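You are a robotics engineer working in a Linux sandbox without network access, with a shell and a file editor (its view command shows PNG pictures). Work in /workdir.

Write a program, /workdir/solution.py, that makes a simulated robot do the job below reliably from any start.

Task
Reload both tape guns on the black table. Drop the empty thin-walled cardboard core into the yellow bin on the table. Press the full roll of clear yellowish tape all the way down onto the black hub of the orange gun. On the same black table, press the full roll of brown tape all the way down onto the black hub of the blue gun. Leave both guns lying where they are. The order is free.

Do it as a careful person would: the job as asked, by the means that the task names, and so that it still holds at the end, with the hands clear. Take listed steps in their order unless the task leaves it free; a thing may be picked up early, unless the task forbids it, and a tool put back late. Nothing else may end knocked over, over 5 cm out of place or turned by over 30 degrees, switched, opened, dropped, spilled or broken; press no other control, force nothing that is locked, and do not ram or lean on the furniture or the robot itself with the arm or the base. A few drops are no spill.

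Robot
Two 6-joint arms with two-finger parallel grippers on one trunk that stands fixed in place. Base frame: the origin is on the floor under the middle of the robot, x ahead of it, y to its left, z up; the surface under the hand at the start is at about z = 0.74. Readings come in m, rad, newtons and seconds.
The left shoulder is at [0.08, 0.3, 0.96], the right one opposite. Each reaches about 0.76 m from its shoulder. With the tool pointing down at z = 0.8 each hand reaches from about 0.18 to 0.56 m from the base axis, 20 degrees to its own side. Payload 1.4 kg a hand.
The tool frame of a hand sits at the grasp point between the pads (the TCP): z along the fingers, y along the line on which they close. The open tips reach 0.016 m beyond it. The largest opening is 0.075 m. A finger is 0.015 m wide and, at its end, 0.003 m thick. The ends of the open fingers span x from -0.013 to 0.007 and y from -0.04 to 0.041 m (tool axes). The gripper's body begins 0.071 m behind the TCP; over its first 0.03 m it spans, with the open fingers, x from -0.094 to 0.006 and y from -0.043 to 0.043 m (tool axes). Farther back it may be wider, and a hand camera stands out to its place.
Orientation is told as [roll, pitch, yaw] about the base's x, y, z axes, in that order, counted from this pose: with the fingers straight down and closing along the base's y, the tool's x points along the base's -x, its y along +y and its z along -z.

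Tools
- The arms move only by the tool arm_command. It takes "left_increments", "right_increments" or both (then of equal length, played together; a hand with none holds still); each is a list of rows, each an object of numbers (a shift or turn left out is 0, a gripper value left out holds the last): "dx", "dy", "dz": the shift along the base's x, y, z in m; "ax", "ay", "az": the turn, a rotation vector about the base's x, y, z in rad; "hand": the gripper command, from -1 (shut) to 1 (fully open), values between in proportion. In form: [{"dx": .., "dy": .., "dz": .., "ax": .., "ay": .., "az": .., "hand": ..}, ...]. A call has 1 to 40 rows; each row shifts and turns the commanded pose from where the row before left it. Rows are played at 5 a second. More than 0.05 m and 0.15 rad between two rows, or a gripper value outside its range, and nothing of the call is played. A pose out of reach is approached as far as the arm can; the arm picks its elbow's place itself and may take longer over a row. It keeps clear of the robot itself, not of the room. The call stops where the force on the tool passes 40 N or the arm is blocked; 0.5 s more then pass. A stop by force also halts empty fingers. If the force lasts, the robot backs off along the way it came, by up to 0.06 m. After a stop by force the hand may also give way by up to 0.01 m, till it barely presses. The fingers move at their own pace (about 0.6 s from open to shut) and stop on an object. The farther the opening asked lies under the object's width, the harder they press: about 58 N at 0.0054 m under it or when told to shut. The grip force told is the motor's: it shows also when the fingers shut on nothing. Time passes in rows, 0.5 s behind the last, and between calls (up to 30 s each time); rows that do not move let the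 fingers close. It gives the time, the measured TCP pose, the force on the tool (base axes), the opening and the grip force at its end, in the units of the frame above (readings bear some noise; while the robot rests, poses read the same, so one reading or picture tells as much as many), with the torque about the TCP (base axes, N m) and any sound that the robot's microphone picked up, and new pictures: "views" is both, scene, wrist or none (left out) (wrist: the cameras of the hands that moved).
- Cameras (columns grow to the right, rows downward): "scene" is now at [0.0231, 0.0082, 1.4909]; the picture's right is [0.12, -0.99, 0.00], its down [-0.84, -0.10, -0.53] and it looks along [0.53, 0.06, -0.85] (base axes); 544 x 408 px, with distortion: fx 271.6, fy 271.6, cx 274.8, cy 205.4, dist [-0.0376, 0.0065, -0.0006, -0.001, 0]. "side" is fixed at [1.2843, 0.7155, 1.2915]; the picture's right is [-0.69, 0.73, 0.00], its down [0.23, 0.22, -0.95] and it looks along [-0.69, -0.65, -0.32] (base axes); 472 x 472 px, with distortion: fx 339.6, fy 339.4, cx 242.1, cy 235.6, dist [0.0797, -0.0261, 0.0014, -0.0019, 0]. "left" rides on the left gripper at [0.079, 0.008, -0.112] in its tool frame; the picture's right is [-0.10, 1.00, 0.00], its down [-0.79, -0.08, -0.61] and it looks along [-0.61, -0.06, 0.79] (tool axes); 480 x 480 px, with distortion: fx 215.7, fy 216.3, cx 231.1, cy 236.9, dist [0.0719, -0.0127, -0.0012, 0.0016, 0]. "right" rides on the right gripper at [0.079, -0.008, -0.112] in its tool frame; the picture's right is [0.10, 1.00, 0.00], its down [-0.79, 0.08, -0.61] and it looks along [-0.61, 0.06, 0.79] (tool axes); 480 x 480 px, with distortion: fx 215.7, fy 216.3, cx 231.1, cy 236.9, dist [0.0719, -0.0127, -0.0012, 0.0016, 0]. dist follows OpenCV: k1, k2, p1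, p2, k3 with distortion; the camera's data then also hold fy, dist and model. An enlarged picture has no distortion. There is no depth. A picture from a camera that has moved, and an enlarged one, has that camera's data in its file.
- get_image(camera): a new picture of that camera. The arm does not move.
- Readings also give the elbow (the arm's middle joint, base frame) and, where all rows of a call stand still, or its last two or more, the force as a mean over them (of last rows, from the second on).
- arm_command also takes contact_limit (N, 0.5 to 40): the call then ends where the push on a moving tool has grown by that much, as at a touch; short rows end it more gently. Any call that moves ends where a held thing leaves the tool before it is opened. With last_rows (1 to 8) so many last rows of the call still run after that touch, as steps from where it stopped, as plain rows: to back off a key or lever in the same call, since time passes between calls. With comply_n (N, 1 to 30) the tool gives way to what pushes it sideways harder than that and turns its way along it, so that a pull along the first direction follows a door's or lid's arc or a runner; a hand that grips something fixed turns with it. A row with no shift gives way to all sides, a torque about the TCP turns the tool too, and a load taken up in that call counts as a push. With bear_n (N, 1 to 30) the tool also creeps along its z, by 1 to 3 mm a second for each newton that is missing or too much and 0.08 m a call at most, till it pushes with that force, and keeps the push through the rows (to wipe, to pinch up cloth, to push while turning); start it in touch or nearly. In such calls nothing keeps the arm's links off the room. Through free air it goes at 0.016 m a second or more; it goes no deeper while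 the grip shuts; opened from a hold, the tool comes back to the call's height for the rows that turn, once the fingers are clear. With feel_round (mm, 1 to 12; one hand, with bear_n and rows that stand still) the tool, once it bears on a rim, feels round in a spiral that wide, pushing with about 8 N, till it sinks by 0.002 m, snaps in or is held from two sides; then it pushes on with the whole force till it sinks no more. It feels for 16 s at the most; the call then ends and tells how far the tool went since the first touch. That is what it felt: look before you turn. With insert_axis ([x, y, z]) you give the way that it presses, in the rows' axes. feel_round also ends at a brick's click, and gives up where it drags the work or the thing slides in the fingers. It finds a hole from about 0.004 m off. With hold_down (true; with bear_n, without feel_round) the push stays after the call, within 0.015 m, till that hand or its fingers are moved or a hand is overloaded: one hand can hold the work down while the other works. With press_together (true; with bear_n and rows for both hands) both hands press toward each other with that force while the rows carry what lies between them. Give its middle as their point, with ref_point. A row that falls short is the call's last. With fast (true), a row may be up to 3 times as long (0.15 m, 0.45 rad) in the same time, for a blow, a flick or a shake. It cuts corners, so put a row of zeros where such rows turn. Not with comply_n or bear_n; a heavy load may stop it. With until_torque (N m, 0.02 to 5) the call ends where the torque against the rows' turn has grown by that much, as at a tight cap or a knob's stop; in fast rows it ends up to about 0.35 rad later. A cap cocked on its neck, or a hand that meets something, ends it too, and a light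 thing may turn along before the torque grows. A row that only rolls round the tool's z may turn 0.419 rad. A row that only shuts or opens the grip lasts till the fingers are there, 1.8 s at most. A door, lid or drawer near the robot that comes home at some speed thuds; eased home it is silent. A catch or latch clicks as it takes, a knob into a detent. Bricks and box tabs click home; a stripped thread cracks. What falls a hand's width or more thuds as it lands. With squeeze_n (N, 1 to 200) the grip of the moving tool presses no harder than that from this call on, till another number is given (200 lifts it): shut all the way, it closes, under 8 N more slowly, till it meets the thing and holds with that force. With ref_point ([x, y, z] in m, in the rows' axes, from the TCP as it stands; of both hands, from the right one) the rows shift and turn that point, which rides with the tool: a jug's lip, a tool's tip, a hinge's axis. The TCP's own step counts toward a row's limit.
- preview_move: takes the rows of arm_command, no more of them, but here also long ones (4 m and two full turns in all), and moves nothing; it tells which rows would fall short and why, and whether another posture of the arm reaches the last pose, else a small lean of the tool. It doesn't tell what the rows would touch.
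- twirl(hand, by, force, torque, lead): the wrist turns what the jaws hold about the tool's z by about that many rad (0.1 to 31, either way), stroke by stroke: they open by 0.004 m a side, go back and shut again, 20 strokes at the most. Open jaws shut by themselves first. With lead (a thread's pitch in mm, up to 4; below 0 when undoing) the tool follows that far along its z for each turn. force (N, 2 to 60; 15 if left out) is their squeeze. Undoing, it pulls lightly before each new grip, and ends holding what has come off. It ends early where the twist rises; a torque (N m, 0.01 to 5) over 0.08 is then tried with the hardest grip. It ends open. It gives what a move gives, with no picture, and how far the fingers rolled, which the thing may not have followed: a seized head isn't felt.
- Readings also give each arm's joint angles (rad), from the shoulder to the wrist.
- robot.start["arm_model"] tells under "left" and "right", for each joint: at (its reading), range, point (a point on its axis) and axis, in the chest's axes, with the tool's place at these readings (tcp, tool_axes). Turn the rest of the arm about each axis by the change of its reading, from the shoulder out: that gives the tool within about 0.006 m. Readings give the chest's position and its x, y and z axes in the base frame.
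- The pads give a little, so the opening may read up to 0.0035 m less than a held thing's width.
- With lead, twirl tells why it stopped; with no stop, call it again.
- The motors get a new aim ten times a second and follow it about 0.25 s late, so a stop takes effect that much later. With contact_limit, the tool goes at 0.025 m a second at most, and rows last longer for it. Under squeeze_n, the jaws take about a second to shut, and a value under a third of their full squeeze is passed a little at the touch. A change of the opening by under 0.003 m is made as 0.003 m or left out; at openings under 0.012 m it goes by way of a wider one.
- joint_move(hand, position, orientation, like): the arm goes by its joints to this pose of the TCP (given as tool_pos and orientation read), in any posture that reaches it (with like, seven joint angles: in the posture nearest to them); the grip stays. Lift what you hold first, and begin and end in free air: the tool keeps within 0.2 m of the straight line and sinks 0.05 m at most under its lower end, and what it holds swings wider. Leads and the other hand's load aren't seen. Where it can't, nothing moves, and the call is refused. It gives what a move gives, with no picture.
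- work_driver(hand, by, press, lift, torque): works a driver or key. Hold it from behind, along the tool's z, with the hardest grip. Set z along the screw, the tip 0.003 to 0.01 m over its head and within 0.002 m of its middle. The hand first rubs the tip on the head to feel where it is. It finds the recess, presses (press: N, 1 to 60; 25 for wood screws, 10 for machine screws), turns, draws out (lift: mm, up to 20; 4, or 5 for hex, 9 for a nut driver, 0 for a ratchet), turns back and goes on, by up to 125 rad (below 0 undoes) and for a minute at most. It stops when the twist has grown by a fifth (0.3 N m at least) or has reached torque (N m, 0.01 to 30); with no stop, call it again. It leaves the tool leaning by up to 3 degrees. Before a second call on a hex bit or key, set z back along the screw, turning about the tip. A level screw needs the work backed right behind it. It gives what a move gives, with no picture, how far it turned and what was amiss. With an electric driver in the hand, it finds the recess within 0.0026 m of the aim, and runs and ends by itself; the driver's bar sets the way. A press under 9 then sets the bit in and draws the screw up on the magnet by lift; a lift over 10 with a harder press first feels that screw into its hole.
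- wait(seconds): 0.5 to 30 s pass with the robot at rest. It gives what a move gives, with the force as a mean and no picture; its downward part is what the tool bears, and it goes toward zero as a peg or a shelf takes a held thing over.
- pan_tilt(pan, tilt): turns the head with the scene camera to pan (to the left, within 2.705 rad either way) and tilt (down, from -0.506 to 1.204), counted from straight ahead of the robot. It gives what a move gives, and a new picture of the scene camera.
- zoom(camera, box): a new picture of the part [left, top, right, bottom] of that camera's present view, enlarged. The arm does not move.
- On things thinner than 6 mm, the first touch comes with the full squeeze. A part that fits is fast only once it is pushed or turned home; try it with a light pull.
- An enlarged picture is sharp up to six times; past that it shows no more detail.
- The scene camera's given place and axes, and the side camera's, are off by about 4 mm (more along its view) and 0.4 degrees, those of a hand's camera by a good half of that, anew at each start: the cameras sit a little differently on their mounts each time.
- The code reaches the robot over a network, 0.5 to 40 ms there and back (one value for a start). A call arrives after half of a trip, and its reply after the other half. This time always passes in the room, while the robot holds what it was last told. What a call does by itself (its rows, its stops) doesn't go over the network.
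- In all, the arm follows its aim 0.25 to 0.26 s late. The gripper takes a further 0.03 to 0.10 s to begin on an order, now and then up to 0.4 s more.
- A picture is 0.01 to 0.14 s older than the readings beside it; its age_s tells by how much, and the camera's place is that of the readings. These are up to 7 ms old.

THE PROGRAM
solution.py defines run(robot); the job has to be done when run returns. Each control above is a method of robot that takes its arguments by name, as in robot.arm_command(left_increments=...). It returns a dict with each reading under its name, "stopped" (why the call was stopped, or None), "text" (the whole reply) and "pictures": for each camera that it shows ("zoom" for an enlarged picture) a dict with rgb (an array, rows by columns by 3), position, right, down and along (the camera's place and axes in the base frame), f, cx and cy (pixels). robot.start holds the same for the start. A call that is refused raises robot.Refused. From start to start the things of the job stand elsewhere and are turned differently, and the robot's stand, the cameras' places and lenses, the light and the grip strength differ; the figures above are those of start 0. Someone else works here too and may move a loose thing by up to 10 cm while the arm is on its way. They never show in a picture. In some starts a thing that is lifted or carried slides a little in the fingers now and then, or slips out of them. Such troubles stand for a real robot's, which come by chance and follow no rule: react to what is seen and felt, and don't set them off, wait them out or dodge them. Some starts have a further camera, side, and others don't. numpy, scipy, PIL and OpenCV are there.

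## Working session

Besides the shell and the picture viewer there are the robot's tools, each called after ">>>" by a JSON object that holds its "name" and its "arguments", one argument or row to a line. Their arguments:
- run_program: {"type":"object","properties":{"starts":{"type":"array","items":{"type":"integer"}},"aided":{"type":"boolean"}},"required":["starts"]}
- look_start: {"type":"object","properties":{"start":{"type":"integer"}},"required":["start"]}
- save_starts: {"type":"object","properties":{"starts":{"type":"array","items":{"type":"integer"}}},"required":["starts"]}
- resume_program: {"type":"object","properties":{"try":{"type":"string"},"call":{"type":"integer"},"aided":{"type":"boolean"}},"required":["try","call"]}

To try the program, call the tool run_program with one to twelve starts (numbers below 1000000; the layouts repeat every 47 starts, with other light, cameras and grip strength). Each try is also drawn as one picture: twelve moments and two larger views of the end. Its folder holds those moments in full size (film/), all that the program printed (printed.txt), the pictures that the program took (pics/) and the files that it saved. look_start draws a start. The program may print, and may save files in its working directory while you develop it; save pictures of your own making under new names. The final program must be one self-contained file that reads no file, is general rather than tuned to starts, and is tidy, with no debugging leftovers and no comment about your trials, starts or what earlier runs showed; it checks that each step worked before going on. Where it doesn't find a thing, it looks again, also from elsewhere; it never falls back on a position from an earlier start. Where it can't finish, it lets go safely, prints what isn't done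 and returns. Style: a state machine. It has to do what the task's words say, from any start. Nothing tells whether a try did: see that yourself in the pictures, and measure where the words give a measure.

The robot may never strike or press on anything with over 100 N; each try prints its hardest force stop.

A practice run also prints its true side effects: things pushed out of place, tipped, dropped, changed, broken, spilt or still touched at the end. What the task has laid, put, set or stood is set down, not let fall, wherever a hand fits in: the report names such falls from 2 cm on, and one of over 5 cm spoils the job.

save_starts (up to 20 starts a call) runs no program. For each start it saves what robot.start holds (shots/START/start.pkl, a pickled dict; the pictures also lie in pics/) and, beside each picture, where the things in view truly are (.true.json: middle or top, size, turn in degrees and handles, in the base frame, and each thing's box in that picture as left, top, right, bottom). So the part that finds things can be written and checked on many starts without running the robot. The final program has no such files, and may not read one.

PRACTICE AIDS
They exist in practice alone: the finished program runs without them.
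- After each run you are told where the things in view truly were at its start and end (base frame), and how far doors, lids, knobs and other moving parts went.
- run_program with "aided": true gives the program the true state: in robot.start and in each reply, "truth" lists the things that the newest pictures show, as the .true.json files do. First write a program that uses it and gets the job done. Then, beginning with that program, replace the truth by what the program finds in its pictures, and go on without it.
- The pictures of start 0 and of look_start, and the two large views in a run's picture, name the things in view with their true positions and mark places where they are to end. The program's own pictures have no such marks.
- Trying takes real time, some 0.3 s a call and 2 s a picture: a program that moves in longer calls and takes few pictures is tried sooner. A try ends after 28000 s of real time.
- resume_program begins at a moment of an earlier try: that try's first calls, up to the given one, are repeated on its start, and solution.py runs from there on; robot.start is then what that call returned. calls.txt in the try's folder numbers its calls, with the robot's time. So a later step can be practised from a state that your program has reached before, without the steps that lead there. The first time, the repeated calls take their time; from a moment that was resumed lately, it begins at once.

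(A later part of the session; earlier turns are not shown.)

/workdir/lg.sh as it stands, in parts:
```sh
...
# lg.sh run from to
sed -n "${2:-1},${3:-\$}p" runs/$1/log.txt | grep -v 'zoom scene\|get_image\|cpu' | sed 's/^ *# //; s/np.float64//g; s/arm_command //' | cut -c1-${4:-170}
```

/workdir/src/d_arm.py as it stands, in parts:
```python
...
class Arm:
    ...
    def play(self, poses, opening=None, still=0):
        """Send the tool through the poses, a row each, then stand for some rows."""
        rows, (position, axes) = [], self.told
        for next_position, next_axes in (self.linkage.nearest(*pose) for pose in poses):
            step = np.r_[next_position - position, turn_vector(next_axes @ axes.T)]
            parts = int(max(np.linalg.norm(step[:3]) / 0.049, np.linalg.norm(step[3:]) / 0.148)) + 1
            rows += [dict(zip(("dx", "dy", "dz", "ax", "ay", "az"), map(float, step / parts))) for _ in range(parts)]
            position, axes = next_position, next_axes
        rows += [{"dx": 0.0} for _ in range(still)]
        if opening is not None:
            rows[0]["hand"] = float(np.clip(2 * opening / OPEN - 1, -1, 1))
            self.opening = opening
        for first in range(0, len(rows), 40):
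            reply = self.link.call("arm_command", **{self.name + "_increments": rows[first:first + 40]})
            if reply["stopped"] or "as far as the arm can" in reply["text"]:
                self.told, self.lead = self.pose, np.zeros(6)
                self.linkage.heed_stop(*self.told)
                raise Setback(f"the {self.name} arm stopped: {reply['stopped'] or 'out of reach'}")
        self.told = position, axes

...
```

>>> {"name": "run_program", "arguments": {
  "starts": [581218,16,63,0,41,19,20,11,14],
  "aided": true
}}

```text
start 581218: the program ran to its end; ended at 247 s after 196 calls; force stops 0; side effects: none; picture: runs/049_start581218/film.png
truly, at the start (base frame, m): empty tape core middle [0.252, -0.164, 0.776], turned -144.0 degrees; parts bin middle [0.736, -0.426, 0.802], turned -71.0 degrees; clear tape roll middle [0.45, -0.379, 0.776], turned -90.0 degrees; orange tape gun hub top [0.447, -0.178, 0.746], turned -90.0 degrees; brown tape stock roll middle [0.449, 0.332, 0.776], turned -148.0 degrees; blue tape gun hub top [0.51, 0.07, 0.747], turned -90.0 degrees; orange gun wiper middle [0.446, -0.296, 0.782], turned to 0.0 degrees (shut -20.0, open 50.0); orange gun brake knob middle [0.447, -0.178, 0.823], turned to 0.0 degrees (shut 0.0, open 180.0); orange gun roller middle [0.511, -0.276, 0.782], turned to -0.0 degrees (shut 0.0, open 360.0); orange gun hub middle [0.447, -0.179, 0.777], turned to -0.0 degrees (shut 0.0, open 360.0); orange gun tape guide middle [0.538, -0.258, 0.786], turned to -0.2 degrees (shut 0.0, open 38.0); orange gun hub spring middle [0.465, -0.147, 0.778], slid to -0.0 (shut 0.0, open 0.004); orange tape gun middle [0.537, -0.216, 0.782], turned -90.0 degrees; blue gun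 hub spring middle [0.528, 0.101, 0.778], slid to -0.0 (shut 0.0, open 0.004); blue gun brake knob middle [0.51, 0.07, 0.823], turned to 0.0 degrees (shut 0.0, open 180.0); blue gun hub middle [0.51, 0.07, 0.777], turned to -0.1 degrees (shut 0.0, open 360.0)
truly, at the end (base frame, m): empty tape core middle [0.722, -0.423, 0.78], turned 137.0 degrees; parts bin middle [0.736, -0.426, 0.802], turned -71.0 degrees; clear tape roll middle [0.447, -0.178, 0.782], turned -114.0 degrees; orange tape gun hub top [0.447, -0.178, 0.746], turned -90.0 degrees; brown tape stock roll middle [0.508, 0.071, 0.782], turned -178.0 degrees; blue tape gun hub top [0.508, 0.07, 0.746], turned -90.0 degrees; orange gun wiper middle [0.446, -0.297, 0.782], turned to 0.0 degrees (shut -20.0, open 50.0)
truly, parts that move: orange gun wiper turns from -20 (shut) to 50 (open) degrees: 0 at the start, 0 to 0 on the way, 0 at the end; orange gun brake knob turns from 0 (shut) to 180 (open) degrees: 0 at the start, 0 to 0 on the way, 0 at the end; orange gun roller turns from 0 (shut) to 360 (open) degrees: -0 at the start, -0 to -0 on the way, -0 at the end; orange gun hub turns from 0 (shut) to 360 (open) degrees: -0 at the start, -24.5 to 1.1 on the way, -24.3 at the end; orange gun tape guide turns from 0 (shut) to 38 (open) degrees: -0.2 at the start, -0.2 to -0.2 on the way, -0.2 at the end; orange gun hub spring slides from 0 (shut) to 4 (open) mm: -0 at the start, -0 to 2.2 on the way, 1.6 at the end; blue gun hub spring slides from 0 (shut) to 4 (open) mm: -0 at the start, -0 to 2.1 on the way, 1.6 at the end; blue gun brake knob turns from 0 (shut) to 180 (open) degrees: 0 at the start, 0 to 0 on the way, 0 at the end

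start 16: the program ran to its end; ended at 336 s after 277 calls; force stops 0; side effects: none; picture: runs/049_start16/film.png
truly, at the start (base frame, m): empty tape core middle [0.252, -0.164, 0.776], turned -144.0 degrees; parts bin middle [0.736, -0.426, 0.802], turned -71.0 degrees; clear tape roll middle [0.45, -0.379, 0.776], turned -90.0 degrees; orange tape gun hub top [0.447, -0.178, 0.746], turned -90.0 degrees; brown tape stock roll middle [0.449, 0.332, 0.776], turned -148.0 degrees; blue tape gun hub top [0.51, 0.07, 0.747], turned -90.0 degrees; orange gun wiper middle [0.446, -0.296, 0.782], turned to 0.0 degrees (shut -20.0, open 50.0); orange gun brake knob middle [0.447, -0.178, 0.823], turned to 0.0 degrees (shut 0.0, open 180.0); orange gun roller middle [0.511, -0.276, 0.782], turned to -0.0 degrees (shut 0.0, open 360.0); orange gun hub middle [0.447, -0.179, 0.777], turned to -0.0 degrees (shut 0.0, open 360.0); orange gun tape guide middle [0.538, -0.258, 0.786], turned to -0.2 degrees (shut 0.0, open 38.0); orange gun hub spring middle [0.465, -0.147, 0.778], slid to -0.0 (shut 0.0, open 0.004); orange tape gun middle [0.537, -0.216, 0.782], turned -90.0 degrees; blue gun hub spring middle [0.528, 0.101, 0.778], slid to -0.0 (shut 0.0, open 0.004); blue gun brake knob middle [0.51, 0.07, 0.823], turned to 0.0 degrees (shut 0.0, open 180.0); blue gun hub middle [0.51, 0.07, 0.777], turned to -0.1 degrees (shut 0.0, open 360.0)
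truly, at the end (base frame, m): empty tape core middle [0.717, -0.432, 0.78], turned 137.0 degrees; parts bin middle [0.736, -0.426, 0.802], turned -71.0 degrees; clear tape roll middle [0.448, -0.177, 0.782], turned -83.0 degrees; orange tape gun hub top [0.447, -0.178, 0.746], turned -90.0 degrees; brown tape stock roll middle [0.51, 0.069, 0.782], turned -134.0 degrees; blue tape gun hub top [0.51, 0.068, 0.746], turned -89.0 degrees; orange gun wiper middle [0.446, -0.296, 0.782], turned to 0.0 degrees (shut -20.0, open 50.0)
truly, parts that move: orange gun wiper turns from -20 (shut) to 50 (open) degrees: 0 at the start, 0 to 0 on the way, 0 at the end; orange gun brake knob turns from 0 (shut) to 180 (open) degrees: 0 at the start, 0 to 0 on the way, 0 at the end; orange gun roller turns from 0 (shut) to 360 (open) degrees: -0 at the start, -0 to -0 on the way, -0 at the end; orange gun hub turns from 0 (shut) to 360 (open) degrees: -0 at the start, -6.4 to 1 on the way, -6.4 at the end; orange gun tape guide turns from 0 (shut) to 38 (open) degrees: -0.2 at the start, -0.2 to -0.2 on the way, -0.2 at the end; orange gun hub spring slides from 0 (shut) to 4 (open) mm: -0 at the start, -0 to 2.7 on the way, 1.9 at the end; blue gun hub spring slides from 0 (shut) to 4 (open) mm: -0 at the start, -0 to 1.6 on the way, 1.2 at the end; blue gun brake knob turns from 0 (shut) to 180 (open) degrees: 0 at the start, 0 to 0 on the way, 0 at the end

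start 63: the program ran to its end; ended at 223 s after 178 calls; force stops 0; side effects: none; picture: runs/049_start63/film.png
truly, at the start (base frame, m): empty tape core middle [0.252, -0.164, 0.776], turned -144.0 degrees; parts bin middle [0.736, -0.426, 0.802], turned -71.0 degrees; clear tape roll middle [0.45, -0.379, 0.776], turned -90.0 degrees; orange tape gun hub top [0.447, -0.178, 0.746], turned -90.0 degrees; brown tape stock roll middle [0.449, 0.332, 0.776], turned -148.0 degrees; blue tape gun hub top [0.51, 0.07, 0.747], turned -90.0 degrees; orange gun wiper middle [0.446, -0.296, 0.782], turned to 0.0 degrees (shut -20.0, open 50.0); orange gun brake knob middle [0.447, -0.178, 0.823], turned to 0.0 degrees (shut 0.0, open 180.0); orange gun roller middle [0.511, -0.276, 0.782], turned to -0.0 degrees (shut 0.0, open 360.0); orange gun hub middle [0.447, -0.179, 0.777], turned to -0.0 degrees (shut 0.0, open 360.0); orange gun tape guide middle [0.538, -0.258, 0.786], turned to -0.2 degrees (shut 0.0, open 38.0); orange gun hub spring middle [0.465, -0.147, 0.778], slid to -0.0 (shut 0.0, open 0.004); orange tape gun middle [0.537, -0.216, 0.782], turned -90.0 degrees; blue gun hub spring middle [0.528, 0.101, 0.778], slid to -0.0 (shut 0.0, open 0.004); blue gun brake knob middle [0.51, 0.07, 0.823], turned to 0.0 degrees (shut 0.0, open 180.0); blue gun hub middle [0.51, 0.07, 0.777], turned to -0.1 degrees (shut 0.0, open 360.0)
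truly, at the end (base frame, m): empty tape core middle [0.717, -0.427, 0.78], turned 142.0 degrees; parts bin middle [0.736, -0.426, 0.802], turned -71.0 degrees; clear tape roll middle [0.448, -0.177, 0.782], turned -87.0 degrees; orange tape gun hub top [0.448, -0.177, 0.746], turned -90.0 degrees; brown tape stock roll middle [0.511, 0.07, 0.782], turned -177.0 degrees; blue tape gun hub top [0.511, 0.07, 0.746], turned -90.0 degrees; orange gun wiper middle [0.446, -0.296, 0.782], turned to 0.0 degrees (shut -20.0, open 50.0)
truly, parts that move: orange gun wiper turns from -20 (shut) to 50 (open) degrees: 0 at the start, 0 to 0 on the way, 0 at the end; orange gun brake knob turns from 0 (shut) to 180 (open) degrees: 0 at the start, 0 to 0 on the way, 0 at the end; orange gun roller turns from 0 (shut) to 360 (open) degrees: -0 at the start, -0 to -0 on the way, -0 at the end; orange gun hub turns from 0 (shut) to 360 (open) degrees: -0 at the start, -6.3 to 0.1 on the way, -6.3 at the end; orange gun tape guide turns from 0 (shut) to 38 (open) degrees: -0.2 at the start, -0.2 to -0.2 on the way, -0.2 at the end; orange gun hub spring slides from 0 (shut) to 4 (open) mm: -0 at the start, -0 to 2.7 on the way, 2.2 at the end; blue gun hub spring slides from 0 (shut) to 4 (open) mm: -0 at the start, -0 to 2.4 on the way, 2.1 at the end; blue gun brake knob turns from 0 (shut) to 180 (open) degrees: 0 at the start, 0 to 0 on the way, 0 at the end

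start 0: the program ran to its end; ended at 201 s after 174 calls; force stops 0; side effects: none; picture: runs/049_start0/film.png
truly, at the start (base frame, m): empty tape core middle [0.326, -0.071, 0.776], turned 119.0 degrees; parts bin middle [0.828, -0.247, 0.802], turned 33.0 degrees; clear tape roll middle [0.357, -0.237, 0.776], turned -28.0 degrees; orange tape gun hub top [0.447, 0.022, 0.746], turned -90.0 degrees; brown tape stock roll middle [0.294, 0.394, 0.776], turned 152.0 degrees; blue tape gun hub top [0.51, 0.27, 0.747], turned -90.0 degrees; blue gun brake knob middle [0.51, 0.27, 0.823], turned to 0.0 degrees (shut 0.0, open 180.0); blue gun hub middle [0.51, 0.27, 0.777], turned to -0.1 degrees (shut 0.0, open 360.0); blue gun hub spring middle [0.528, 0.301, 0.778], slid to -0.0 (shut 0.0, open 0.004); blue gun wiper middle [0.509, 0.152, 0.782], turned to -0.0 degrees (shut -20.0, open 50.0); orange gun wiper middle [0.446, -0.096, 0.782], turned to 0.0 degrees (shut -20.0, open 50.0); blue gun roller middle [0.574, 0.172, 0.782], turned to 1.9 degrees (shut 0.0, open 360.0); blue gun tape guide middle [0.601, 0.19, 0.786], turned to -0.2 degrees (shut 0.0, open 38.0); blue tape gun middle [0.6, 0.232, 0.782], turned -90.0 degrees; orange gun roller middle [0.511, -0.076, 0.782], turned to -0.0 degrees (shut 0.0, open 360.0); orange gun hub spring middle [0.465, 0.053, 0.778], slid to -0.0 (shut 0.0, open 0.004)
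truly, at the end (base frame, m): empty tape core middle [0.859, -0.25, 0.78], turned 121.0 degrees; parts bin middle [0.828, -0.247, 0.802], turned 33.0 degrees; clear tape roll middle [0.447, 0.024, 0.782], turned 18.0 degrees; orange tape gun hub top [0.446, 0.023, 0.746], turned -90.0 degrees; brown tape stock roll middle [0.51, 0.27, 0.782], turned 79.0 degrees; blue tape gun hub top [0.51, 0.269, 0.746], turned -89.0 degrees
truly, parts that move: blue gun brake knob turns from 0 (shut) to 180 (open) degrees: 0 at the start, 0 to 0 on the way, 0 at the end; blue gun hub turns from 0 (shut) to 360 (open) degrees: -0.1 at the start, -0.1 to 3.5 on the way, 3.4 at the end; blue gun hub spring slides from 0 (shut) to 4 (open) mm: -0 at the start, -0 to 1.6 on the way, 1.2 at the end; blue gun wiper turns from -20 (shut) to 50 (open) degrees: -0 at the start, -0 to -0 on the way, -0 at the end; orange gun wiper turns from -20 (shut) to 50 (open) degrees: 0 at the start, 0 to 0 on the way, -0 at the end; blue gun roller turns from 0 (shut) to 360 (open) degrees: 1.9 at the start, 1.9 to 1.9 on the way, 1.9 at the end; blue gun tape guide turns from 0 (shut) to 38 (open) degrees: -0.2 at the start, -0.2 to -0.2 on the way, -0.2 at the end; orange gun roller turns from 0 (shut) to 360 (open) degrees: -0 at the start, -0 to -0 on the way, -0 at the end

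start 41: the program ran to its end; ended at 205 s after 172 calls; force stops 0; side effects: none; picture: runs/049_start41/film.png
truly, at the start (base frame, m): empty tape core middle [0.271, -0.105, 0.776], turned -107.0 degrees; parts bin middle [0.822, -0.262, 0.802], turned 5.0 degrees; clear tape roll middle [0.548, -0.199, 0.776], turned -53.0 degrees; orange tape gun hub top [0.447, 0.022, 0.746], turned -90.0 degrees; brown tape stock roll middle [0.326, 0.554, 0.776], turned -19.0 degrees; blue tape gun hub top [0.51, 0.27, 0.747], turned -90.0 degrees; blue gun brake knob middle [0.51, 0.27, 0.823], turned to 0.0 degrees (shut 0.0, open 180.0); blue gun hub middle [0.51, 0.27, 0.777], turned to -0.1 degrees (shut 0.0, open 360.0); blue gun hub spring middle [0.528, 0.301, 0.778], slid to -0.0 (shut 0.0, open 0.004); blue gun wiper middle [0.509, 0.152, 0.782], turned to -0.0 degrees (shut -20.0, open 50.0); orange gun wiper middle [0.446, -0.096, 0.782], turned to 0.0 degrees (shut -20.0, open 50.0); blue gun roller middle [0.574, 0.172, 0.782], turned to 1.9 degrees (shut 0.0, open 360.0); blue gun tape guide middle [0.601, 0.19, 0.786], turned to -0.2 degrees (shut 0.0, open 38.0); blue tape gun middle [0.6, 0.232, 0.782], turned -90.0 degrees; orange gun roller middle [0.511, -0.076, 0.782], turned to -0.0 degrees (shut 0.0, open 360.0); orange gun hub spring middle [0.465, 0.053, 0.778], slid to -0.0 (shut 0.0, open 0.004)
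truly, at the end (base frame, m): empty tape core middle [0.851, -0.304, 0.78], turned -141.0 degrees; parts bin middle [0.822, -0.262, 0.802], turned 5.0 degrees; clear tape roll middle [0.446, 0.02, 0.782], turned -2.0 degrees; orange tape gun hub top [0.446, 0.02, 0.746], turned -89.0 degrees; brown tape stock roll middle [0.509, 0.269, 0.782], turned -76.0 degrees; blue tape gun hub top [0.509, 0.269, 0.746], turned -89.0 degrees
truly, parts that move: blue gun brake knob turns from 0 (shut) to 180 (open) degrees: 0 at the start, 0 to 0 on the way, 0 at the end; blue gun hub turns from 0 (shut) to 360 (open) degrees: -0.1 at the start, -1.7 to 1.8 on the way, -1.7 at the end; blue gun hub spring slides from 0 (shut) to 4 (open) mm: -0 at the start, -0 to 1.4 on the way, 1.2 at the end; blue gun wiper turns from -20 (shut) to 50 (open) degrees: -0 at the start, -0 to -0 on the way, 0 at the end; orange gun wiper turns from -20 (shut) to 50 (open) degrees: 0 at the start, 0 to 0 on the way, 0 at the end; blue gun roller turns from 0 (shut) to 360 (open) degrees: 1.9 at the start, 1.9 to 1.9 on the way, 1.9 at the end; blue gun tape guide turns from 0 (shut) to 38 (open) degrees: -0.2 at the start, -0.2 to -0.2 on the way, -0.2 at the end; orange gun roller turns from 0 (shut) to 360 (open) degrees: -0 at the start, -0 to -0 on the way, -0 at the end

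start 19: the program ran to its end; ended at 233 s after 200 calls; force stops 0; side effects: none; picture: runs/049_start19/film.png
truly, at the start (base frame, m): empty tape core middle [0.342, -0.308, 0.776], turned 175.0 degrees; parts bin middle [0.815, -0.34, 0.802], turned 129.0 degrees; clear tape roll middle [0.437, -0.482, 0.776], turned 146.0 degrees; orange tape gun hub top [0.447, -0.128, 0.746], turned -90.0 degrees; brown tape stock roll middle [0.273, 0.363, 0.776], turned -141.0 degrees; blue tape gun hub top [0.51, 0.12, 0.747], turned -90.0 degrees; orange gun wiper middle [0.446, -0.246, 0.782], turned to 0.0 degrees (shut -20.0, open 50.0); orange gun roller middle [0.511, -0.226, 0.782], turned to -0.0 degrees (shut 0.0, open 360.0); orange gun brake knob middle [0.447, -0.128, 0.823], turned to 0.0 degrees (shut 0.0, open 180.0); first clear tape length middle [0.384, -0.459, 0.776], turned to -0.0 degrees (shut 0.0, open 140.0); orange gun tape guide middle [0.538, -0.208, 0.786], turned to -0.2 degrees (shut 0.0, open 38.0); orange gun hub middle [0.447, -0.129, 0.777], turned to -0.0 degrees (shut 0.0, open 360.0); second clear tape length middle [0.38, -0.48, 0.776], turned to -0.0 degrees (shut 0.0, open 140.0); blue gun brake knob middle [0.51, 0.12, 0.823], turned to 0.0 degrees (shut 0.0, open 180.0); blue gun hub spring middle [0.528, 0.151, 0.778], slid to -0.0 (shut 0.0, open 0.004); blue gun hub middle [0.51, 0.12, 0.777], turned to -0.1 degrees (shut 0.0, open 360.0)
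truly, at the end (base frame, m): empty tape core middle [0.83, -0.355, 0.78], turned 149.0 degrees; parts bin middle [0.815, -0.34, 0.802], turned 130.0 degrees; clear tape roll middle [0.447, -0.128, 0.782], turned 130.0 degrees; orange tape gun hub top [0.447, -0.129, 0.746], turned -90.0 degrees; brown tape stock roll middle [0.51, 0.118, 0.782], turned -118.0 degrees; blue tape gun hub top [0.51, 0.117, 0.746], turned -89.0 degrees
truly, parts that move: orange gun wiper turns from -20 (shut) to 50 (open) degrees: 0 at the start, 0 to 0 on the way, 0 at the end; orange gun roller turns from 0 (shut) to 360 (open) degrees: -0 at the start, -0 to -0 on the way, -0 at the end; orange gun brake knob turns from 0 (shut) to 180 (open) degrees: 0 at the start, 0 to 0 on the way, 0 at the end; first clear tape length turns from 0 (shut) to 140 (open) degrees: -0 at the start, -0.1 to -0 on the way, -0 at the end; orange gun tape guide turns from 0 (shut) to 38 (open) degrees: -0.2 at the start, -0.2 to -0.2 on the way, -0.2 at the end; orange gun hub turns from 0 (shut) to 360 (open) degrees: -0 at the start, -3.6 to 0.7 on the way, -3.6 at the end; second clear tape length turns from 0 (shut) to 140 (open) degrees: -0 at the start, -0.1 to -0 on the way, -0 at the end; blue gun brake knob turns from 0 (shut) to 180 (open) degrees: 0 at the start, 0 to 0 on the way, 0 at the end

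start 20: the program ran to its end; ended at 214 s after 168 calls; force stops 0; side effects: none; picture: runs/049_start20/film.png
truly, at the start (base frame, m): empty tape core middle [0.306, -0.005, 0.776], turned 52.0 degrees; parts bin middle [0.81, -0.284, 0.802], turned -87.0 degrees; clear tape roll middle [0.471, -0.35, 0.776], turned 17.0 degrees; orange tape gun hub top [0.447, 0.022, 0.746], turned -90.0 degrees; brown tape stock roll middle [0.362, 0.339, 0.776], turned 9.0 degrees; blue tape gun hub top [0.51, 0.27, 0.747], turned -90.0 degrees; seventh clear tape length middle [0.418, -0.327, 0.776], turned to 0.0 degrees (shut 0.0, open 140.0); sixth clear tape length middle [0.43, -0.31, 0.776], turned to 0.0 degrees (shut 0.0, open 140.0); eighth clear tape length middle [0.414, -0.348, 0.776], turned to 0.0 degrees (shut 0.0, open 140.0); fifth clear tape length middle [0.448, -0.297, 0.776], turned to -0.0 degrees (shut 0.0, open 140.0); clear tape end middle [0.417, -0.369, 0.776], turned to 0.0 degrees (shut 0.0, open 140.0); blue gun brake knob middle [0.51, 0.27, 0.823], turned to 0.0 degrees (shut 0.0, open 180.0); blue gun hub middle [0.51, 0.27, 0.777], turned to -0.1 degrees (shut 0.0, open 360.0); blue gun hub spring middle [0.528, 0.301, 0.778], slid to -0.0 (shut 0.0, open 0.004); blue gun wiper middle [0.509, 0.152, 0.782], turned to -0.0 degrees (shut -20.0, open 50.0); orange gun wiper middle [0.446, -0.096, 0.782], turned to 0.0 degrees (shut -20.0, open 50.0)
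truly, at the end (base frame, m): empty tape core middle [0.759, -0.278, 0.787], turned 32.0 degrees; parts bin middle [0.81, -0.284, 0.802], turned -87.0 degrees; clear tape roll middle [0.446, 0.021, 0.782], turned 18.0 degrees; orange tape gun hub top [0.446, 0.02, 0.746], turned -89.0 degrees; brown tape stock roll middle [0.51, 0.27, 0.782], turned -11.0 degrees; blue tape gun hub top [0.51, 0.269, 0.746], turned -89.0 degrees
truly, parts that move: seventh clear tape length turns from 0 (shut) to 140 (open) degrees: 0 at the start, 0 to 0 on the way, 0 at the end; sixth clear tape length turns from 0 (shut) to 140 (open) degrees: 0 at the start, 0 to 0 on the way, 0 at the end; eighth clear tape length turns from 0 (shut) to 140 (open) degrees: 0 at the start, 0 to 0 on the way, 0 at the end; fifth clear tape length turns from 0 (shut) to 140 (open) degrees: -0 at the start, -0 to -0 on the way, 0 at the end; clear tape end turns from 0 (shut) to 140 (open) degrees: 0 at the start, 0 to 0 on the way, 0 at the end; blue gun brake knob turns from 0 (shut) to 180 (open) degrees: 0 at the start, 0 to 0 on the way, 0 at the end; blue gun hub turns from 0 (shut) to 360 (open) degrees: -0.1 at the start, -0.1 to 3.6 on the way, 3.3 at the end; blue gun hub spring slides from 0 (shut) to 4 (open) mm: -0 at the start, -0 to 1.7 on the way, 1.2 at the end

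start 11: the program ran to its end; ended at 267 s after 205 calls; force stops 0; side effects: none; picture: runs/049_start11/film.png
truly, at the start (base frame, m): empty tape core middle [0.34, -0.213, 0.776], turned -38.0 degrees; parts bin middle [0.558, -0.705, 0.802], turned -87.0 degrees; clear tape roll middle [0.243, -0.364, 0.776], turned 5.0 degrees; orange tape gun hub top [0.473, -0.23, 0.746], turned -135.0 degrees; brown tape stock roll middle [0.672, 0.178, 0.776], turned 43.0 degrees; blue tape gun hub top [0.693, -0.099, 0.747], turned -135.0 degrees; orange gun wiper middle [0.389, -0.313, 0.782], turned to 0.0 degrees (shut -20.0, open 50.0); orange gun brake knob middle [0.473, -0.23, 0.823], turned to 0.0 degrees (shut 0.0, open 180.0); orange gun roller middle [0.449, -0.344, 0.782], turned to -0.0 degrees (shut 0.0, open 360.0); orange gun tape guide middle [0.481, -0.351, 0.786], turned to -0.2 degrees (shut 0.0, open 38.0); orange gun hub middle [0.472, -0.23, 0.777], turned to -0.0 degrees (shut 0.0, open 360.0); first clear tape length middle [0.298, -0.349, 0.776], turned to -0.0 degrees (shut 0.0, open 140.0); second clear tape length middle [0.288, -0.329, 0.776], turned to -0.0 degrees (shut 0.0, open 140.0); orange gun hub spring middle [0.507, -0.221, 0.778], slid to -0.0 (shut 0.0, open 0.004); orange tape gun middle [0.51, -0.32, 0.782], turned -135.0 degrees; blue gun wiper middle [0.608, -0.182, 0.782], turned to -0.0 degrees (shut -20.0, open 50.0)
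truly, at the end (base frame, m): empty tape core middle [0.55, -0.713, 0.78], turned -153.0 degrees; parts bin middle [0.558, -0.705, 0.802], turned -87.0 degrees; clear tape roll middle [0.473, -0.23, 0.782], turned 32.0 degrees; orange tape gun hub top [0.472, -0.23, 0.746], turned -135.0 degrees; brown tape stock roll middle [0.689, -0.102, 0.782], turned 6.0 degrees; blue tape gun hub top [0.688, -0.102, 0.746], turned -132.0 degrees; orange gun wiper middle [0.388, -0.313, 0.782], turned to 0.0 degrees (shut -20.0, open 50.0)
truly, parts that move: orange gun wiper turns from -20 (shut) to 50 (open) degrees: 0 at the start, 0 to 0 on the way, 0 at the end; orange gun brake knob turns from 0 (shut) to 180 (open) degrees: 0 at the start, 0 to 0 on the way, 0 at the end; orange gun roller turns from 0 (shut) to 360 (open) degrees: -0 at the start, -0 to -0 on the way, -0 at the end; orange gun tape guide turns from 0 (shut) to 38 (open) degrees: -0.2 at the start, -0.2 to -0.2 on the way, -0.2 at the end; orange gun hub turns from 0 (shut) to 360 (open) degrees: -0 at the start, -0 to 2.3 on the way, 1.7 at the end; first clear tape length turns from 0 (shut) to 140 (open) degrees: -0 at the start, -0.1 to -0 on the way, -0 at the end; second clear tape length turns from 0 (shut) to 140 (open) degrees: -0 at the start, -0 to -0 on the way, -0 at the end; orange gun hub spring slides from 0 (shut) to 4 (open) mm: -0 at the start, -0 to 2.5 on the way, 1.6 at the end

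start 14: the program ran to its end; ended at 223 s after 174 calls; force stops 0; side effects: none; picture: runs/049_start14/film.png
truly, at the start (base frame, m): empty tape core middle [0.223, -0.12, 0.776], turned 60.0 degrees; parts bin middle [0.588, -0.674, 0.802], turned -68.0 degrees; clear tape roll middle [0.234, -0.517, 0.776], turned 79.0 degrees; orange tape gun hub top [0.473, -0.23, 0.746], turned -135.0 degrees; brown tape stock roll middle [0.639, 0.024, 0.776], turned -10.0 degrees; blue tape gun hub top [0.693, -0.099, 0.747], turned -135.0 degrees; orange gun wiper middle [0.389, -0.313, 0.782], turned to 0.0 degrees (shut -20.0, open 50.0); orange gun brake knob middle [0.473, -0.23, 0.823], turned to 0.0 degrees (shut 0.0, open 180.0); orange gun roller middle [0.449, -0.344, 0.782], turned to -0.0 degrees (shut 0.0, open 360.0); orange gun tape guide middle [0.481, -0.351, 0.786], turned to -0.2 degrees (shut 0.0, open 38.0); orange gun hub middle [0.472, -0.23, 0.777], turned to -0.0 degrees (shut 0.0, open 360.0); orange gun hub spring middle [0.507, -0.221, 0.778], slid to -0.0 (shut 0.0, open 0.004); orange tape gun middle [0.51, -0.32, 0.782], turned -135.0 degrees; blue gun wiper middle [0.608, -0.182, 0.782], turned to -0.0 degrees (shut -20.0, open 50.0); blue gun roller middle [0.669, -0.214, 0.782], turned to 1.9 degrees (shut 0.0, open 360.0); blue gun tape guide middle [0.701, -0.22, 0.786], turned to -0.2 degrees (shut 0.0, open 38.0)
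truly, at the end (base frame, m): empty tape core middle [0.586, -0.697, 0.78], turned -55.0 degrees; parts bin middle [0.588, -0.674, 0.802], turned -68.0 degrees; clear tape roll middle [0.473, -0.23, 0.782], turned 102.0 degrees; orange tape gun hub top [0.473, -0.23, 0.746], turned -135.0 degrees; brown tape stock roll middle [0.686, -0.103, 0.782], turned -14.0 degrees; blue tape gun hub top [0.686, -0.103, 0.746], turned -131.0 degrees; orange gun wiper middle [0.388, -0.313, 0.782], turned to 0.0 degrees (shut -20.0, open 50.0)
truly, parts that move: orange gun wiper turns from -20 (shut) to 50 (open) degrees: 0 at the start, 0 to 0 on the way, 0 at the end; orange gun brake knob turns from 0 (shut) to 180 (open) degrees: 0 at the start, 0 to 0 on the way, 0 at the end; orange gun roller turns from 0 (shut) to 360 (open) degrees: -0 at the start, -0 to -0 on the way, -0 at the end; orange gun tape guide turns from 0 (shut) to 38 (open) degrees: -0.2 at the start, -0.2 to -0.2 on the way, -0.2 at the end; orange gun hub turns from 0 (shut) to 360 (open) degrees: -0 at the start, -2.8 to 0.2 on the way, -2.8 at the end; orange gun hub spring slides from 0 (shut) to 4 (open) mm: -0 at the start, -0 to 2.4 on the way, 1.6 at the end; blue gun wiper turns from -20 (shut) to 50 (open) degrees: -0 at the start, -0 to -0 on the way, -0 at the end; blue gun roller turns from 0 (shut) to 360 (open) degrees: 1.9 at the start, 1.8 to 1.9 on the way, 1.8 at the end
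```

```bash
cd /workdir; for d in runs/049_start*; do echo "--- $d"; awk '/=====/{st=$3} st=="DROP"' $d/log.txt | grep -E "way|held|drop shift|TRUE|arm_command" | sed 's/^ *# *//; s/arm_command //; s/np.float64//g' | cut -c1-150; grep -E "SETBACK|core patch" $d/log.txt; done
```

```text
--- runs/049_start0
way 95.891 low 0.0 z 0.86 0.965 1.049 1.049 0.959
22 r n32 t35.5 pos[0.7984, -0.2575, 0.9642] gap 0.0048 F[0.7, 0.0, 1.0]
TRUE core [0.819, -0.214, 0.947] t54 yNone
held 0.025 (array([ 3.3,  3.6, -1.5]), 0.7)
drop shift [-3.3 -3.6  1.5] sink 0.04 aim [ 30.3   0.8 164.4]
26 r n3 t37.0 pos[0.7945, -0.2631, 0.9492] gap 0.0048 F[1.8, 0.9, 1.5]
TRUE core [0.815, -0.219, 0.932] t54 yNone
held 0.025 (array([ 3.6,  3.4, -1.8]), 0.7)
drop shift [-3.6 -3.4  1.8] sink 0.04 aim [ 30.3   0.8 164.4]
28 r n3 t38.4 pos[0.7951, -0.2628, 0.9413] gap 0.0048 F[0.6, 0.3, 2.4]
TRUE core [0.815, -0.219, 0.924] t54 yNone
held 0.025 (array([ 2.9,  3.8, -0.9]), 0.7111111111111111)
drop shift [-2.9 -3.8  0.9] sink 0.04 aim [ 30.3   0.8 164.4]
30 r n3 t39.6 pos[0.7955, -0.2637, 0.9187] gap 0.0048 F[-0.2, 0.2, 0.6]
TRUE core [0.816, -0.22, 0.901] t54 yNone
31 r n4 t41.1 pos[0.7955, -0.2638, 0.9186] gap 0.0299 F[-2.9, 0.2, 1.2]
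TRUE core [0.859, -0.25, 0.78] t0 yNone
32 r n4 t42.6 pos[0.7961, -0.2639, 0.9208] gap 0.0000 F[-1.6, 0.3, 1.4]
33 r n2 t43.5 pos[0.7956, -0.264, 0.9182] gap 0.0000 F[3.6, -0.1, -1.0]
34 r n3 t44.7 pos[0.7956, -0.2638, 0.9302] gap 0.0000 F[-1.7, -0.3, -2.3]
35 r n3 t45.8 pos[0.7958, -0.2641, 0.961] gap 0.0000 F[-8.6, 0.2, -1.3]
      # core patch 7353
--- runs/049_start11
way 73.969 low 0.0 z 0.856 0.976 1.014 1.014 0.974
22 r n31 t37.4 pos[0.5091, -0.7303, 0.9848] gap 0.0054 F[0.1, 0.4, 1.3]
TRUE core [0.537, -0.706, 0.959] t12 yNone
held 0.025 (array([ 1.3, -6. ,  4.9]), 0.7555555555555555)
drop shift [-1.3  6.  -4.9] sink 0.08 aim [-31.2   1.2 124.5]
26 r n4 t39.0 pos[0.5044, -0.7277, 0.9331] gap 0.0051 F[5.7, -4.6, 0.4]
TRUE core [0.534, -0.703, 0.907] t13 yNone
held 0.025 (array([ 3.5, -7.7,  2.2]), 0.7666666666666667)
drop shift [-3.5  7.7 -2.2] sink 0.08 aim [-31.2   1.2 124.5]
28 r n2 t40.0 pos[0.5033, -0.7264, 0.9227] gap 0.0051 F[3.1, -3.6, -1.5]
TRUE core [0.532, -0.704, 0.897] t14 yNone
held 0.025 (array([ 3.1, -9.8,  1.3]), 0.7666666666666667)
drop shift [-3.1  9.8 -1.3] sink 0.08 aim [-31.2   1.2 124.5]
30 r n4 t41.5 pos[0.5043, -0.7255, 0.9036] gap 0.0051 F[2.4, -3.7, 0.7]
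TRUE core [0.533, -0.704, 0.878] t16 yNone
31 r n4 t43.4 pos[0.5031, -0.7252, 0.9026] gap 0.0300 F[-1.5, 2.4, -0.1]
TRUE core [0.55, -0.713, 0.78] t0 yNone
32 r n4 t44.9 pos[0.5041, -0.7258, 0.9037] gap 0.0000 F[1.2, -1.7, 0.3]
33 r n2 t45.9 pos[0.5033, -0.7238, 0.9041] gap 0.0000 F[-1.8, 0.5, -2.3]
34 r n3 t47.0 pos[0.5039, -0.7271, 0.9251] gap 0.0000 F[-1.0, 1.9, -1.3]
35 r n5 t48.5 pos[0.5067, -0.7271, 0.9869] gap 0.0000 F[-0.3, 0.1, -1.4]
      # core patch 4656
--- runs/049_start14
way 80.799 low 0.0 z 0.86 0.995 1.031 1.02 0.975
22 r n40 t40.1 pos[0.5328, -0.7084, 0.9816] gap 0.0048 F[0.8, 0.4, 2.6]
TRUE core [0.564, -0.684, 0.951] t22 yNone
held 0.025 (array([ 1.9, -6.1, -2.1]), 0.7777777777777778)
drop shift [-1.9  6.1  2.1] sink 0.04 aim [-27.9  -0.2 165.4]
26 r n3 t41.6 pos[0.5319, -0.7075, 0.9678] gap 0.0048 F[0.0, 0.4, 0.9]
TRUE core [0.562, -0.685, 0.937] t22 yNone
held 0.025 (array([-0.4, -7. , -1.3]), 0.7666666666666667)
drop shift [0.4 7.  1.3] sink 0.04 aim [-27.9  -0.2 165.4]
28 r n3 t42.8 pos[0.5334, -0.708, 0.9531] gap 0.0048 F[-0.6, -0.7, 1.0]
TRUE core [0.563, -0.686, 0.923] t22 yNone
held 0.025 (array([ 0.9, -8.9, -2.9]), 0.7555555555555555)
drop shift [-0.9  8.9  2.9] sink 0.04 aim [-27.9  -0.2 165.4]
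30 r n3 t44.1 pos[0.5333, -0.7039, 0.9362] gap 0.0048 F[0.0, -1.0, 1.4]
TRUE core [0.563, -0.682, 0.906] t22 yNone
31 r n4 t45.6 pos[0.5335, -0.7031, 0.9356] gap 0.0297 F[-0.7, 0.8, 0.5]
TRUE core [0.586, -0.697, 0.78] t0 yNone
32 r n4 t47.1 pos[0.5343, -0.7033, 0.9363] gap 0.0000 F[-0.4, -0.4, 1.8]
33 r n2 t48.1 pos[0.5335, -0.7024, 0.9365] gap 0.0000 F[-3.3, 1.6, -2.3]
34 r n3 t49.2 pos[0.5353, -0.7038, 0.9487] gap 0.0000 F[1.7, -1.6, -2.1]
35 r n3 t50.4 pos[0.5355, -0.7037, 0.9729] gap 0.0000 F[-0.4, -0.3, -2.7]
      # core patch 4702
--- runs/049_start16
way 85.746 low 0.0 z 0.886 0.991 1.055 1.018 0.973
41 r n31 t61.7 pos[0.688, -0.4685, 0.9571] gap 0.0047 F[8.3, -1.6, 0.0]
TRUE core [0.703, -0.417, 0.886] t11 yNone
held 0.025 None
TRUE core [0.703, -0.417, 0.887] t12 yNone
held 0.05 (array([  5.5,  13. , -40.3]), 0.8333333333333334)
drop shift [ -5.5 -13.   40.3] sink 0.08 aim [-32.4   0.1 124. ]
46 r n3 t65.8 pos[0.6857, -0.4849, 0.9756] gap 0.0047 F[4.7, -1.0, -0.3]
TRUE core [0.706, -0.434, 0.904] t15 yNone
held 0.025 (array([  9.4,  12.4, -42.1]), 0.8333333333333334)
drop shift [ -9.4 -12.4  42.1] sink 0.08 aim [-32.4   0.1 124. ]
48 r n2 t67.8 pos[0.6817, -0.4835, 0.9653] gap 0.0047 F[8.0, -2.0, 0.6]
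TRUE core [0.701, -0.432, 0.894] t14 yNone
held 0.025 (array([  9.9,  12.1, -41.9]), 0.8222222222222222)
drop shift [ -9.9 -12.1  41.9] sink 0.08 aim [-32.4   0.1 124. ]
50 r n4 t69.9 pos[0.6805, -0.4833, 0.933] gap 0.0047 F[7.7, -2.1, -1.7]
TRUE core [0.7, -0.432, 0.863] t14 yNone
51 r n4 t71.4 pos[0.6809, -0.4829, 0.9361] gap 0.0296 F[7.9, -1.3, -0.3]
TRUE core [0.717, -0.432, 0.78] t0 yNone
52 r n4 t72.9 pos[0.6812, -0.4831, 0.9372] gap 0.0000 F[7.5, -0.6, 0.2]
53 r n2 t73.8 pos[0.68, -0.4829, 0.9427] gap 0.0000 F[0.5, 0.1, -1.6]
54 r n2 t74.8 pos[0.6824, -0.4832, 0.9624] gap 0.0000 F[-2.5, 0.9, -2.4]
55 r n2 t75.7 pos[0.6825, -0.4836, 0.9812] gap 0.0000 F[5.2, -1.0, -0.7]
      # SETBACK the core tube isn't where it was
      # core patch 0
      # core patch 4546
      # SETBACK the brown tube hangs on the very fingertips
      # SETBACK the left arm stopped: stopped in row 5 (left hand): the held thing left the tool; the commanded pose is now the measured one
      # SETBACK the left arm stopped: stopped in row 8 (left hand): the held thing left the tool; the commanded pose is now the measured one
--- runs/049_start19
way 92.931 low 0.0 z 0.858 0.963 1.044 1.041 0.966
22 r n27 t34.3 pos[0.7668, -0.39, 0.9737] gap 0.0044 F[-2.2, 0.2, 0.9]
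TRUE core [0.787, -0.353, 0.956] t41 yNone
held 0.025 (array([-0.7,  2.5,  3.2]), 0.7111111111111111)
drop shift [ 0.7 -2.5 -3.2] sink 0.04 aim [ 30.4  -0.6 164.9]
26 r n3 t35.6 pos[0.7702, -0.3912, 0.9526] gap 0.0044 F[-2.1, -0.5, 0.9]
TRUE core [0.791, -0.354, 0.935] t41 yNone
held 0.025 (array([-1.9,  3.5,  4. ]), 0.7777777777777778)
drop shift [ 1.9 -3.5 -4. ] sink 0.04 aim [ 30.4  -0.6 164.9]
28 r n3 t36.9 pos[0.7721, -0.3924, 0.9404] gap 0.0044 F[-1.8, -0.2, 0.8]
TRUE core [0.793, -0.355, 0.923] t41 yNone
held 0.025 (array([-1.3,  4.1,  3.6]), 0.7777777777777778)
drop shift [ 1.3 -4.1 -3.6] sink 0.04 aim [ 30.4  -0.6 164.9]
30 r n3 t38.0 pos[0.7721, -0.3933, 0.9239] gap 0.0044 F[-4.8, 0.3, 0.7]
TRUE core [0.795, -0.355, 0.908] t45 yNone
31 r n4 t40.4 pos[0.772, -0.393, 0.9239] gap 0.0304 F[-0.6, 0.1, -1.0]
TRUE core [0.83, -0.355, 0.78] t0 yNone | bin [0.815, -0.34, 0.802] t0 y130.0
32 r n4 t41.9 pos[0.7721, -0.393, 0.9239] gap 0.0000 F[-0.5, 0.7, 0.5]
33 r n2 t42.9 pos[0.772, -0.3936, 0.9241] gap 0.0000 F[0.9, 0.2, -0.4]
34 r n3 t44.0 pos[0.7694, -0.3929, 0.9275] gap 0.0000 F[-0.7, -0.4, -2.2]
35 r n4 t45.3 pos[0.7749, -0.3936, 0.9676] gap 0.0000 F[0.0, -0.5, -2.8]
      # core patch 5016
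      # SETBACK the right arm stopped: stopped in row 9 (right hand): the held thing left the tool; the commanded pose is now the measured one
--- runs/049_start20
way 90.68 low 0.0 z 0.86 1.01 1.028 1.025 0.965
22 r n35 t37.2 pos[0.7639, -0.3305, 0.974] gap 0.0046 F[1.3, -0.4, 3.3]
TRUE core [0.781, -0.291, 0.959] t47 yNone
held 0.025 (array([-2.4, -8.9,  4.1]), 0.7333333333333333)
drop shift [ 2.4  8.9 -4.1] sink 0.06 aim [-28.4   0.7 145.8]
26 r n4 t38.9 pos[0.7676, -0.329, 0.9464] gap 0.0046 F[0.1, -0.3, 1.2]
TRUE core [0.784, -0.292, 0.93] t46 yNone
held 0.025 (array([ -3. , -10.7,   4.1]), 0.6888888888888889)
drop shift [ 3.  10.7 -4.1] sink 0.06 aim [-28.4   0.7 145.8]
28 r n3 t40.3 pos[0.7693, -0.3274, 0.927] gap 0.0046 F[0.0, -0.3, 2.0]
TRUE core [0.786, -0.291, 0.911] t46 yNone
held 0.025 (array([ -2.3, -11.9,   4. ]), 0.6888888888888889)
drop shift [ 2.3 11.9 -4. ] sink 0.06 aim [-28.4   0.7 145.8]
30 r n4 t41.9 pos[0.7689, -0.3233, 0.902] gap 0.0046 F[0.1, -0.4, 2.0]
TRUE core [0.786, -0.287, 0.887] t46 yNone
31 r n4 t43.5 pos[0.7695, -0.3228, 0.9034] gap 0.0298 F[1.4, -1.8, 2.0]
TRUE core [0.759, -0.278, 0.787] t90 yNone
32 r n4 t45.0 pos[0.7694, -0.323, 0.9024] gap 0.0000 F[-0.8, 0.6, 0.7]
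33 r n2 t46.0 pos[0.7679, -0.323, 0.9001] gap 0.0000 F[7.1, -0.7, -1.5]
34 r n3 t47.1 pos[0.7681, -0.3226, 0.9098] gap 0.0000 F[-2.3, 0.1, -1.2]
35 r n5 t48.7 pos[0.7709, -0.3227, 0.9648] gap 0.0000 F[4.6, -0.8, -1.8]
      # core patch 2511
--- runs/049_start41
way 99.097 low 0.0 z 0.862 0.997 1.058 1.051 0.961
22 r n34 t37.3 pos[0.7975, -0.2738, 0.9693] gap 0.0045 F[0.6, 0.1, 1.5]
TRUE core [0.824, -0.226, 0.95] t57 yNone
held 0.025 (array([-0.1,  5.4, -3.6]), 0.6888888888888889)
drop shift [ 0.1 -5.4  3.6] sink 0.04 aim [ 29.3  -0.1 166. ]
26 r n3 t38.8 pos[0.7984, -0.2802, 0.9533] gap 0.0045 F[-2.8, 0.4, 1.3]
TRUE core [0.826, -0.232, 0.933] t57 yNone
held 0.025 (array([ 0.7,  5.7, -4.1]), 0.6888888888888889)
drop shift [-0.7 -5.7  4.1] sink 0.04 aim [ 29.3  -0.1 166. ]
28 r n3 t40.2 pos[0.7985, -0.2822, 0.9463] gap 0.0045 F[0.0, 1.2, 1.2]
TRUE core [0.826, -0.234, 0.927] t57 yNone
held 0.025 (array([ 0.7,  5.9, -3.9]), 0.6777777777777778)
drop shift [-0.7 -5.9  3.9] sink 0.04 aim [ 29.3  -0.1 166. ]
30 r n3 t41.6 pos[0.7971, -0.2839, 0.922] gap 0.0045 F[0.9, 1.7, 2.2]
TRUE core [0.825, -0.236, 0.902] t56 yNone
31 r n4 t43.1 pos[0.797, -0.2842, 0.9218] gap 0.0294 F[0.0, -0.5, 1.6]
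TRUE core [0.851, -0.304, 0.78] t0 yNone
32 r n4 t44.6 pos[0.7973, -0.2845, 0.9236] gap 0.0000 F[-0.8, 0.6, 0.3]
33 r n2 t45.5 pos[0.797, -0.2844, 0.9224] gap 0.0000 F[3.8, 0.9, -0.7]
34 r n3 t46.6 pos[0.7959, -0.2841, 0.9304] gap 0.0000 F[2.1, 0.6, -1.9]
35 r n3 t47.8 pos[0.7985, -0.2847, 0.959] gap 0.0000 F[-0.5, -0.1, -2.8]
      # core patch 4723
--- runs/049_start581218
way 85.337 low 0.0 z 0.882 0.987 1.05 1.014 0.969
41 r n32 t64.0 pos[0.6854, -0.469, 0.9558] gap 0.0049 F[8.7, -3.2, 0.4]
TRUE core [0.696, -0.414, 0.89] t14 yNone
held 0.025 None
TRUE core [0.695, -0.414, 0.89] t14 yNone
held 0.05 (array([ -5. ,  13.4, -41.6]), 0.8666666666666667)
drop shift [  5.  -13.4  41.6] sink 0.06 aim [-29.6  -0.1 144.6]
46 r n3 t67.6 pos[0.6928, -0.4875, 0.9921] gap 0.0049 F[-8.2, 4.2, -1.8]
TRUE core [0.708, -0.432, 0.925] t19 yNone
held 0.025 None
held 0.05 (array([ -3.6,  14. , -42.1]), 0.8444444444444444)
drop shift [  3.6 -14.   42.1] sink 0.06 aim [-29.6  -0.1 144.6]
49 r n3 t71.1 pos[0.6915, -0.4863, 0.9694] gap 0.0049 F[0.0, 0.8, 1.1]
TRUE core [0.703, -0.43, 0.905] t17 yNone
held 0.025 None
TRUE core [0.703, -0.43, 0.904] t17 yNone
held 0.05 (array([ -4.8,  14.4, -40.8]), 0.8555555555555555)
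drop shift [  4.8 -14.4  40.8] sink 0.06 aim [-29.6  -0.1 144.6]
52 r n3 t73.7 pos[0.6908, -0.4861, 0.9465] gap 0.0049 F[1.4, 0.0, 0.8]
TRUE core [0.702, -0.43, 0.883] t16 yNone
53 r n4 t75.2 pos[0.6902, -0.4862, 0.9456] gap 0.0297 F[-7.4, 3.3, -1.3]
TRUE core [0.722, -0.423, 0.78] t0 yNone
54 r n4 t76.8 pos[0.6913, -0.4866, 0.9466] gap 0.0000 F[-2.0, 0.8, 1.0]
55 r n2 t77.7 pos[0.691, -0.4859, 0.9532] gap 0.0000 F[-7.4, 2.4, -1.6]
56 r n2 t78.6 pos[0.6917, -0.4866, 0.974] gap 0.0000 F[-8.5, 3.5, -1.1]
57 r n2 t79.5 pos[0.6919, -0.4866, 0.9596] gap 0.0000 F[-8.3, 3.4, -2.1]
      # SETBACK the core tube isn't where it was
      # core patch 0
      # core patch 3914
--- runs/049_start63
way 80.654 low 0.0 z 0.887 0.977 1.052 1.019 0.974
22 r n30 t37.9 pos[0.685, -0.4655, 0.9621] gap 0.0052 F[5.6, -2.2, 0.2]
TRUE core [0.694, -0.411, 0.894] t10 yNone
held 0.025 None
held 0.05 (array([ -2.4,  16.3, -38.8]), 0.8444444444444444)
drop shift [  2.4 -16.3  38.8] sink 0.08 aim [-31.5  -0.3 124.8]
27 r n4 t41.7 pos[0.6914, -0.4877, 0.9919] gap 0.0052 F[0.3, 0.3, 0.4]
TRUE core [0.703, -0.432, 0.922] t12 yNone
held 0.025 None
held 0.05 (array([ -2.5,  17.5, -40.7]), 0.8444444444444444)
drop shift [  2.5 -17.5  40.7] sink 0.08 aim [-31.5  -0.3 124.8]
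30 r n4 t44.5 pos[0.6888, -0.4867, 0.9695] gap 0.0052 F[-9.6, 3.9, -0.5]
TRUE core [0.698, -0.431, 0.902] t11 yNone
held 0.025 (array([ -3.7,  17.8, -37.5]), 0.8222222222222222)
drop shift [  3.7 -17.8  37.5] sink 0.08 aim [-31.5  -0.3 124.8]
32 r n5 t47.0 pos[0.6924, -0.4884, 0.9308] gap 0.0052 F[0.4, 0.7, 1.3]
TRUE core [0.702, -0.432, 0.864] t11 yNone
33 r n4 t48.5 pos[0.6928, -0.4883, 0.931] gap 0.0302 F[-1.7, 0.3, 1.6]
TRUE core [0.717, -0.427, 0.78] t0 yNone
34 r n4 t50.0 pos[0.6926, -0.4883, 0.9299] gap 0.0000 F[-6.7, 3.8, -0.6]
35 r n2 t51.0 pos[0.6924, -0.4878, 0.9374] gap 0.0000 F[-7.6, 3.0, -2.0]
36 r n2 t51.9 pos[0.6933, -0.4886, 0.9553] gap 0.0000 F[-4.7, 2.0, 0.0]
37 r n3 t53.1 pos[0.6907, -0.488, 0.9694] gap 0.0000 F[-9.2, 4.2, -1.7]
      # core patch 4146
```

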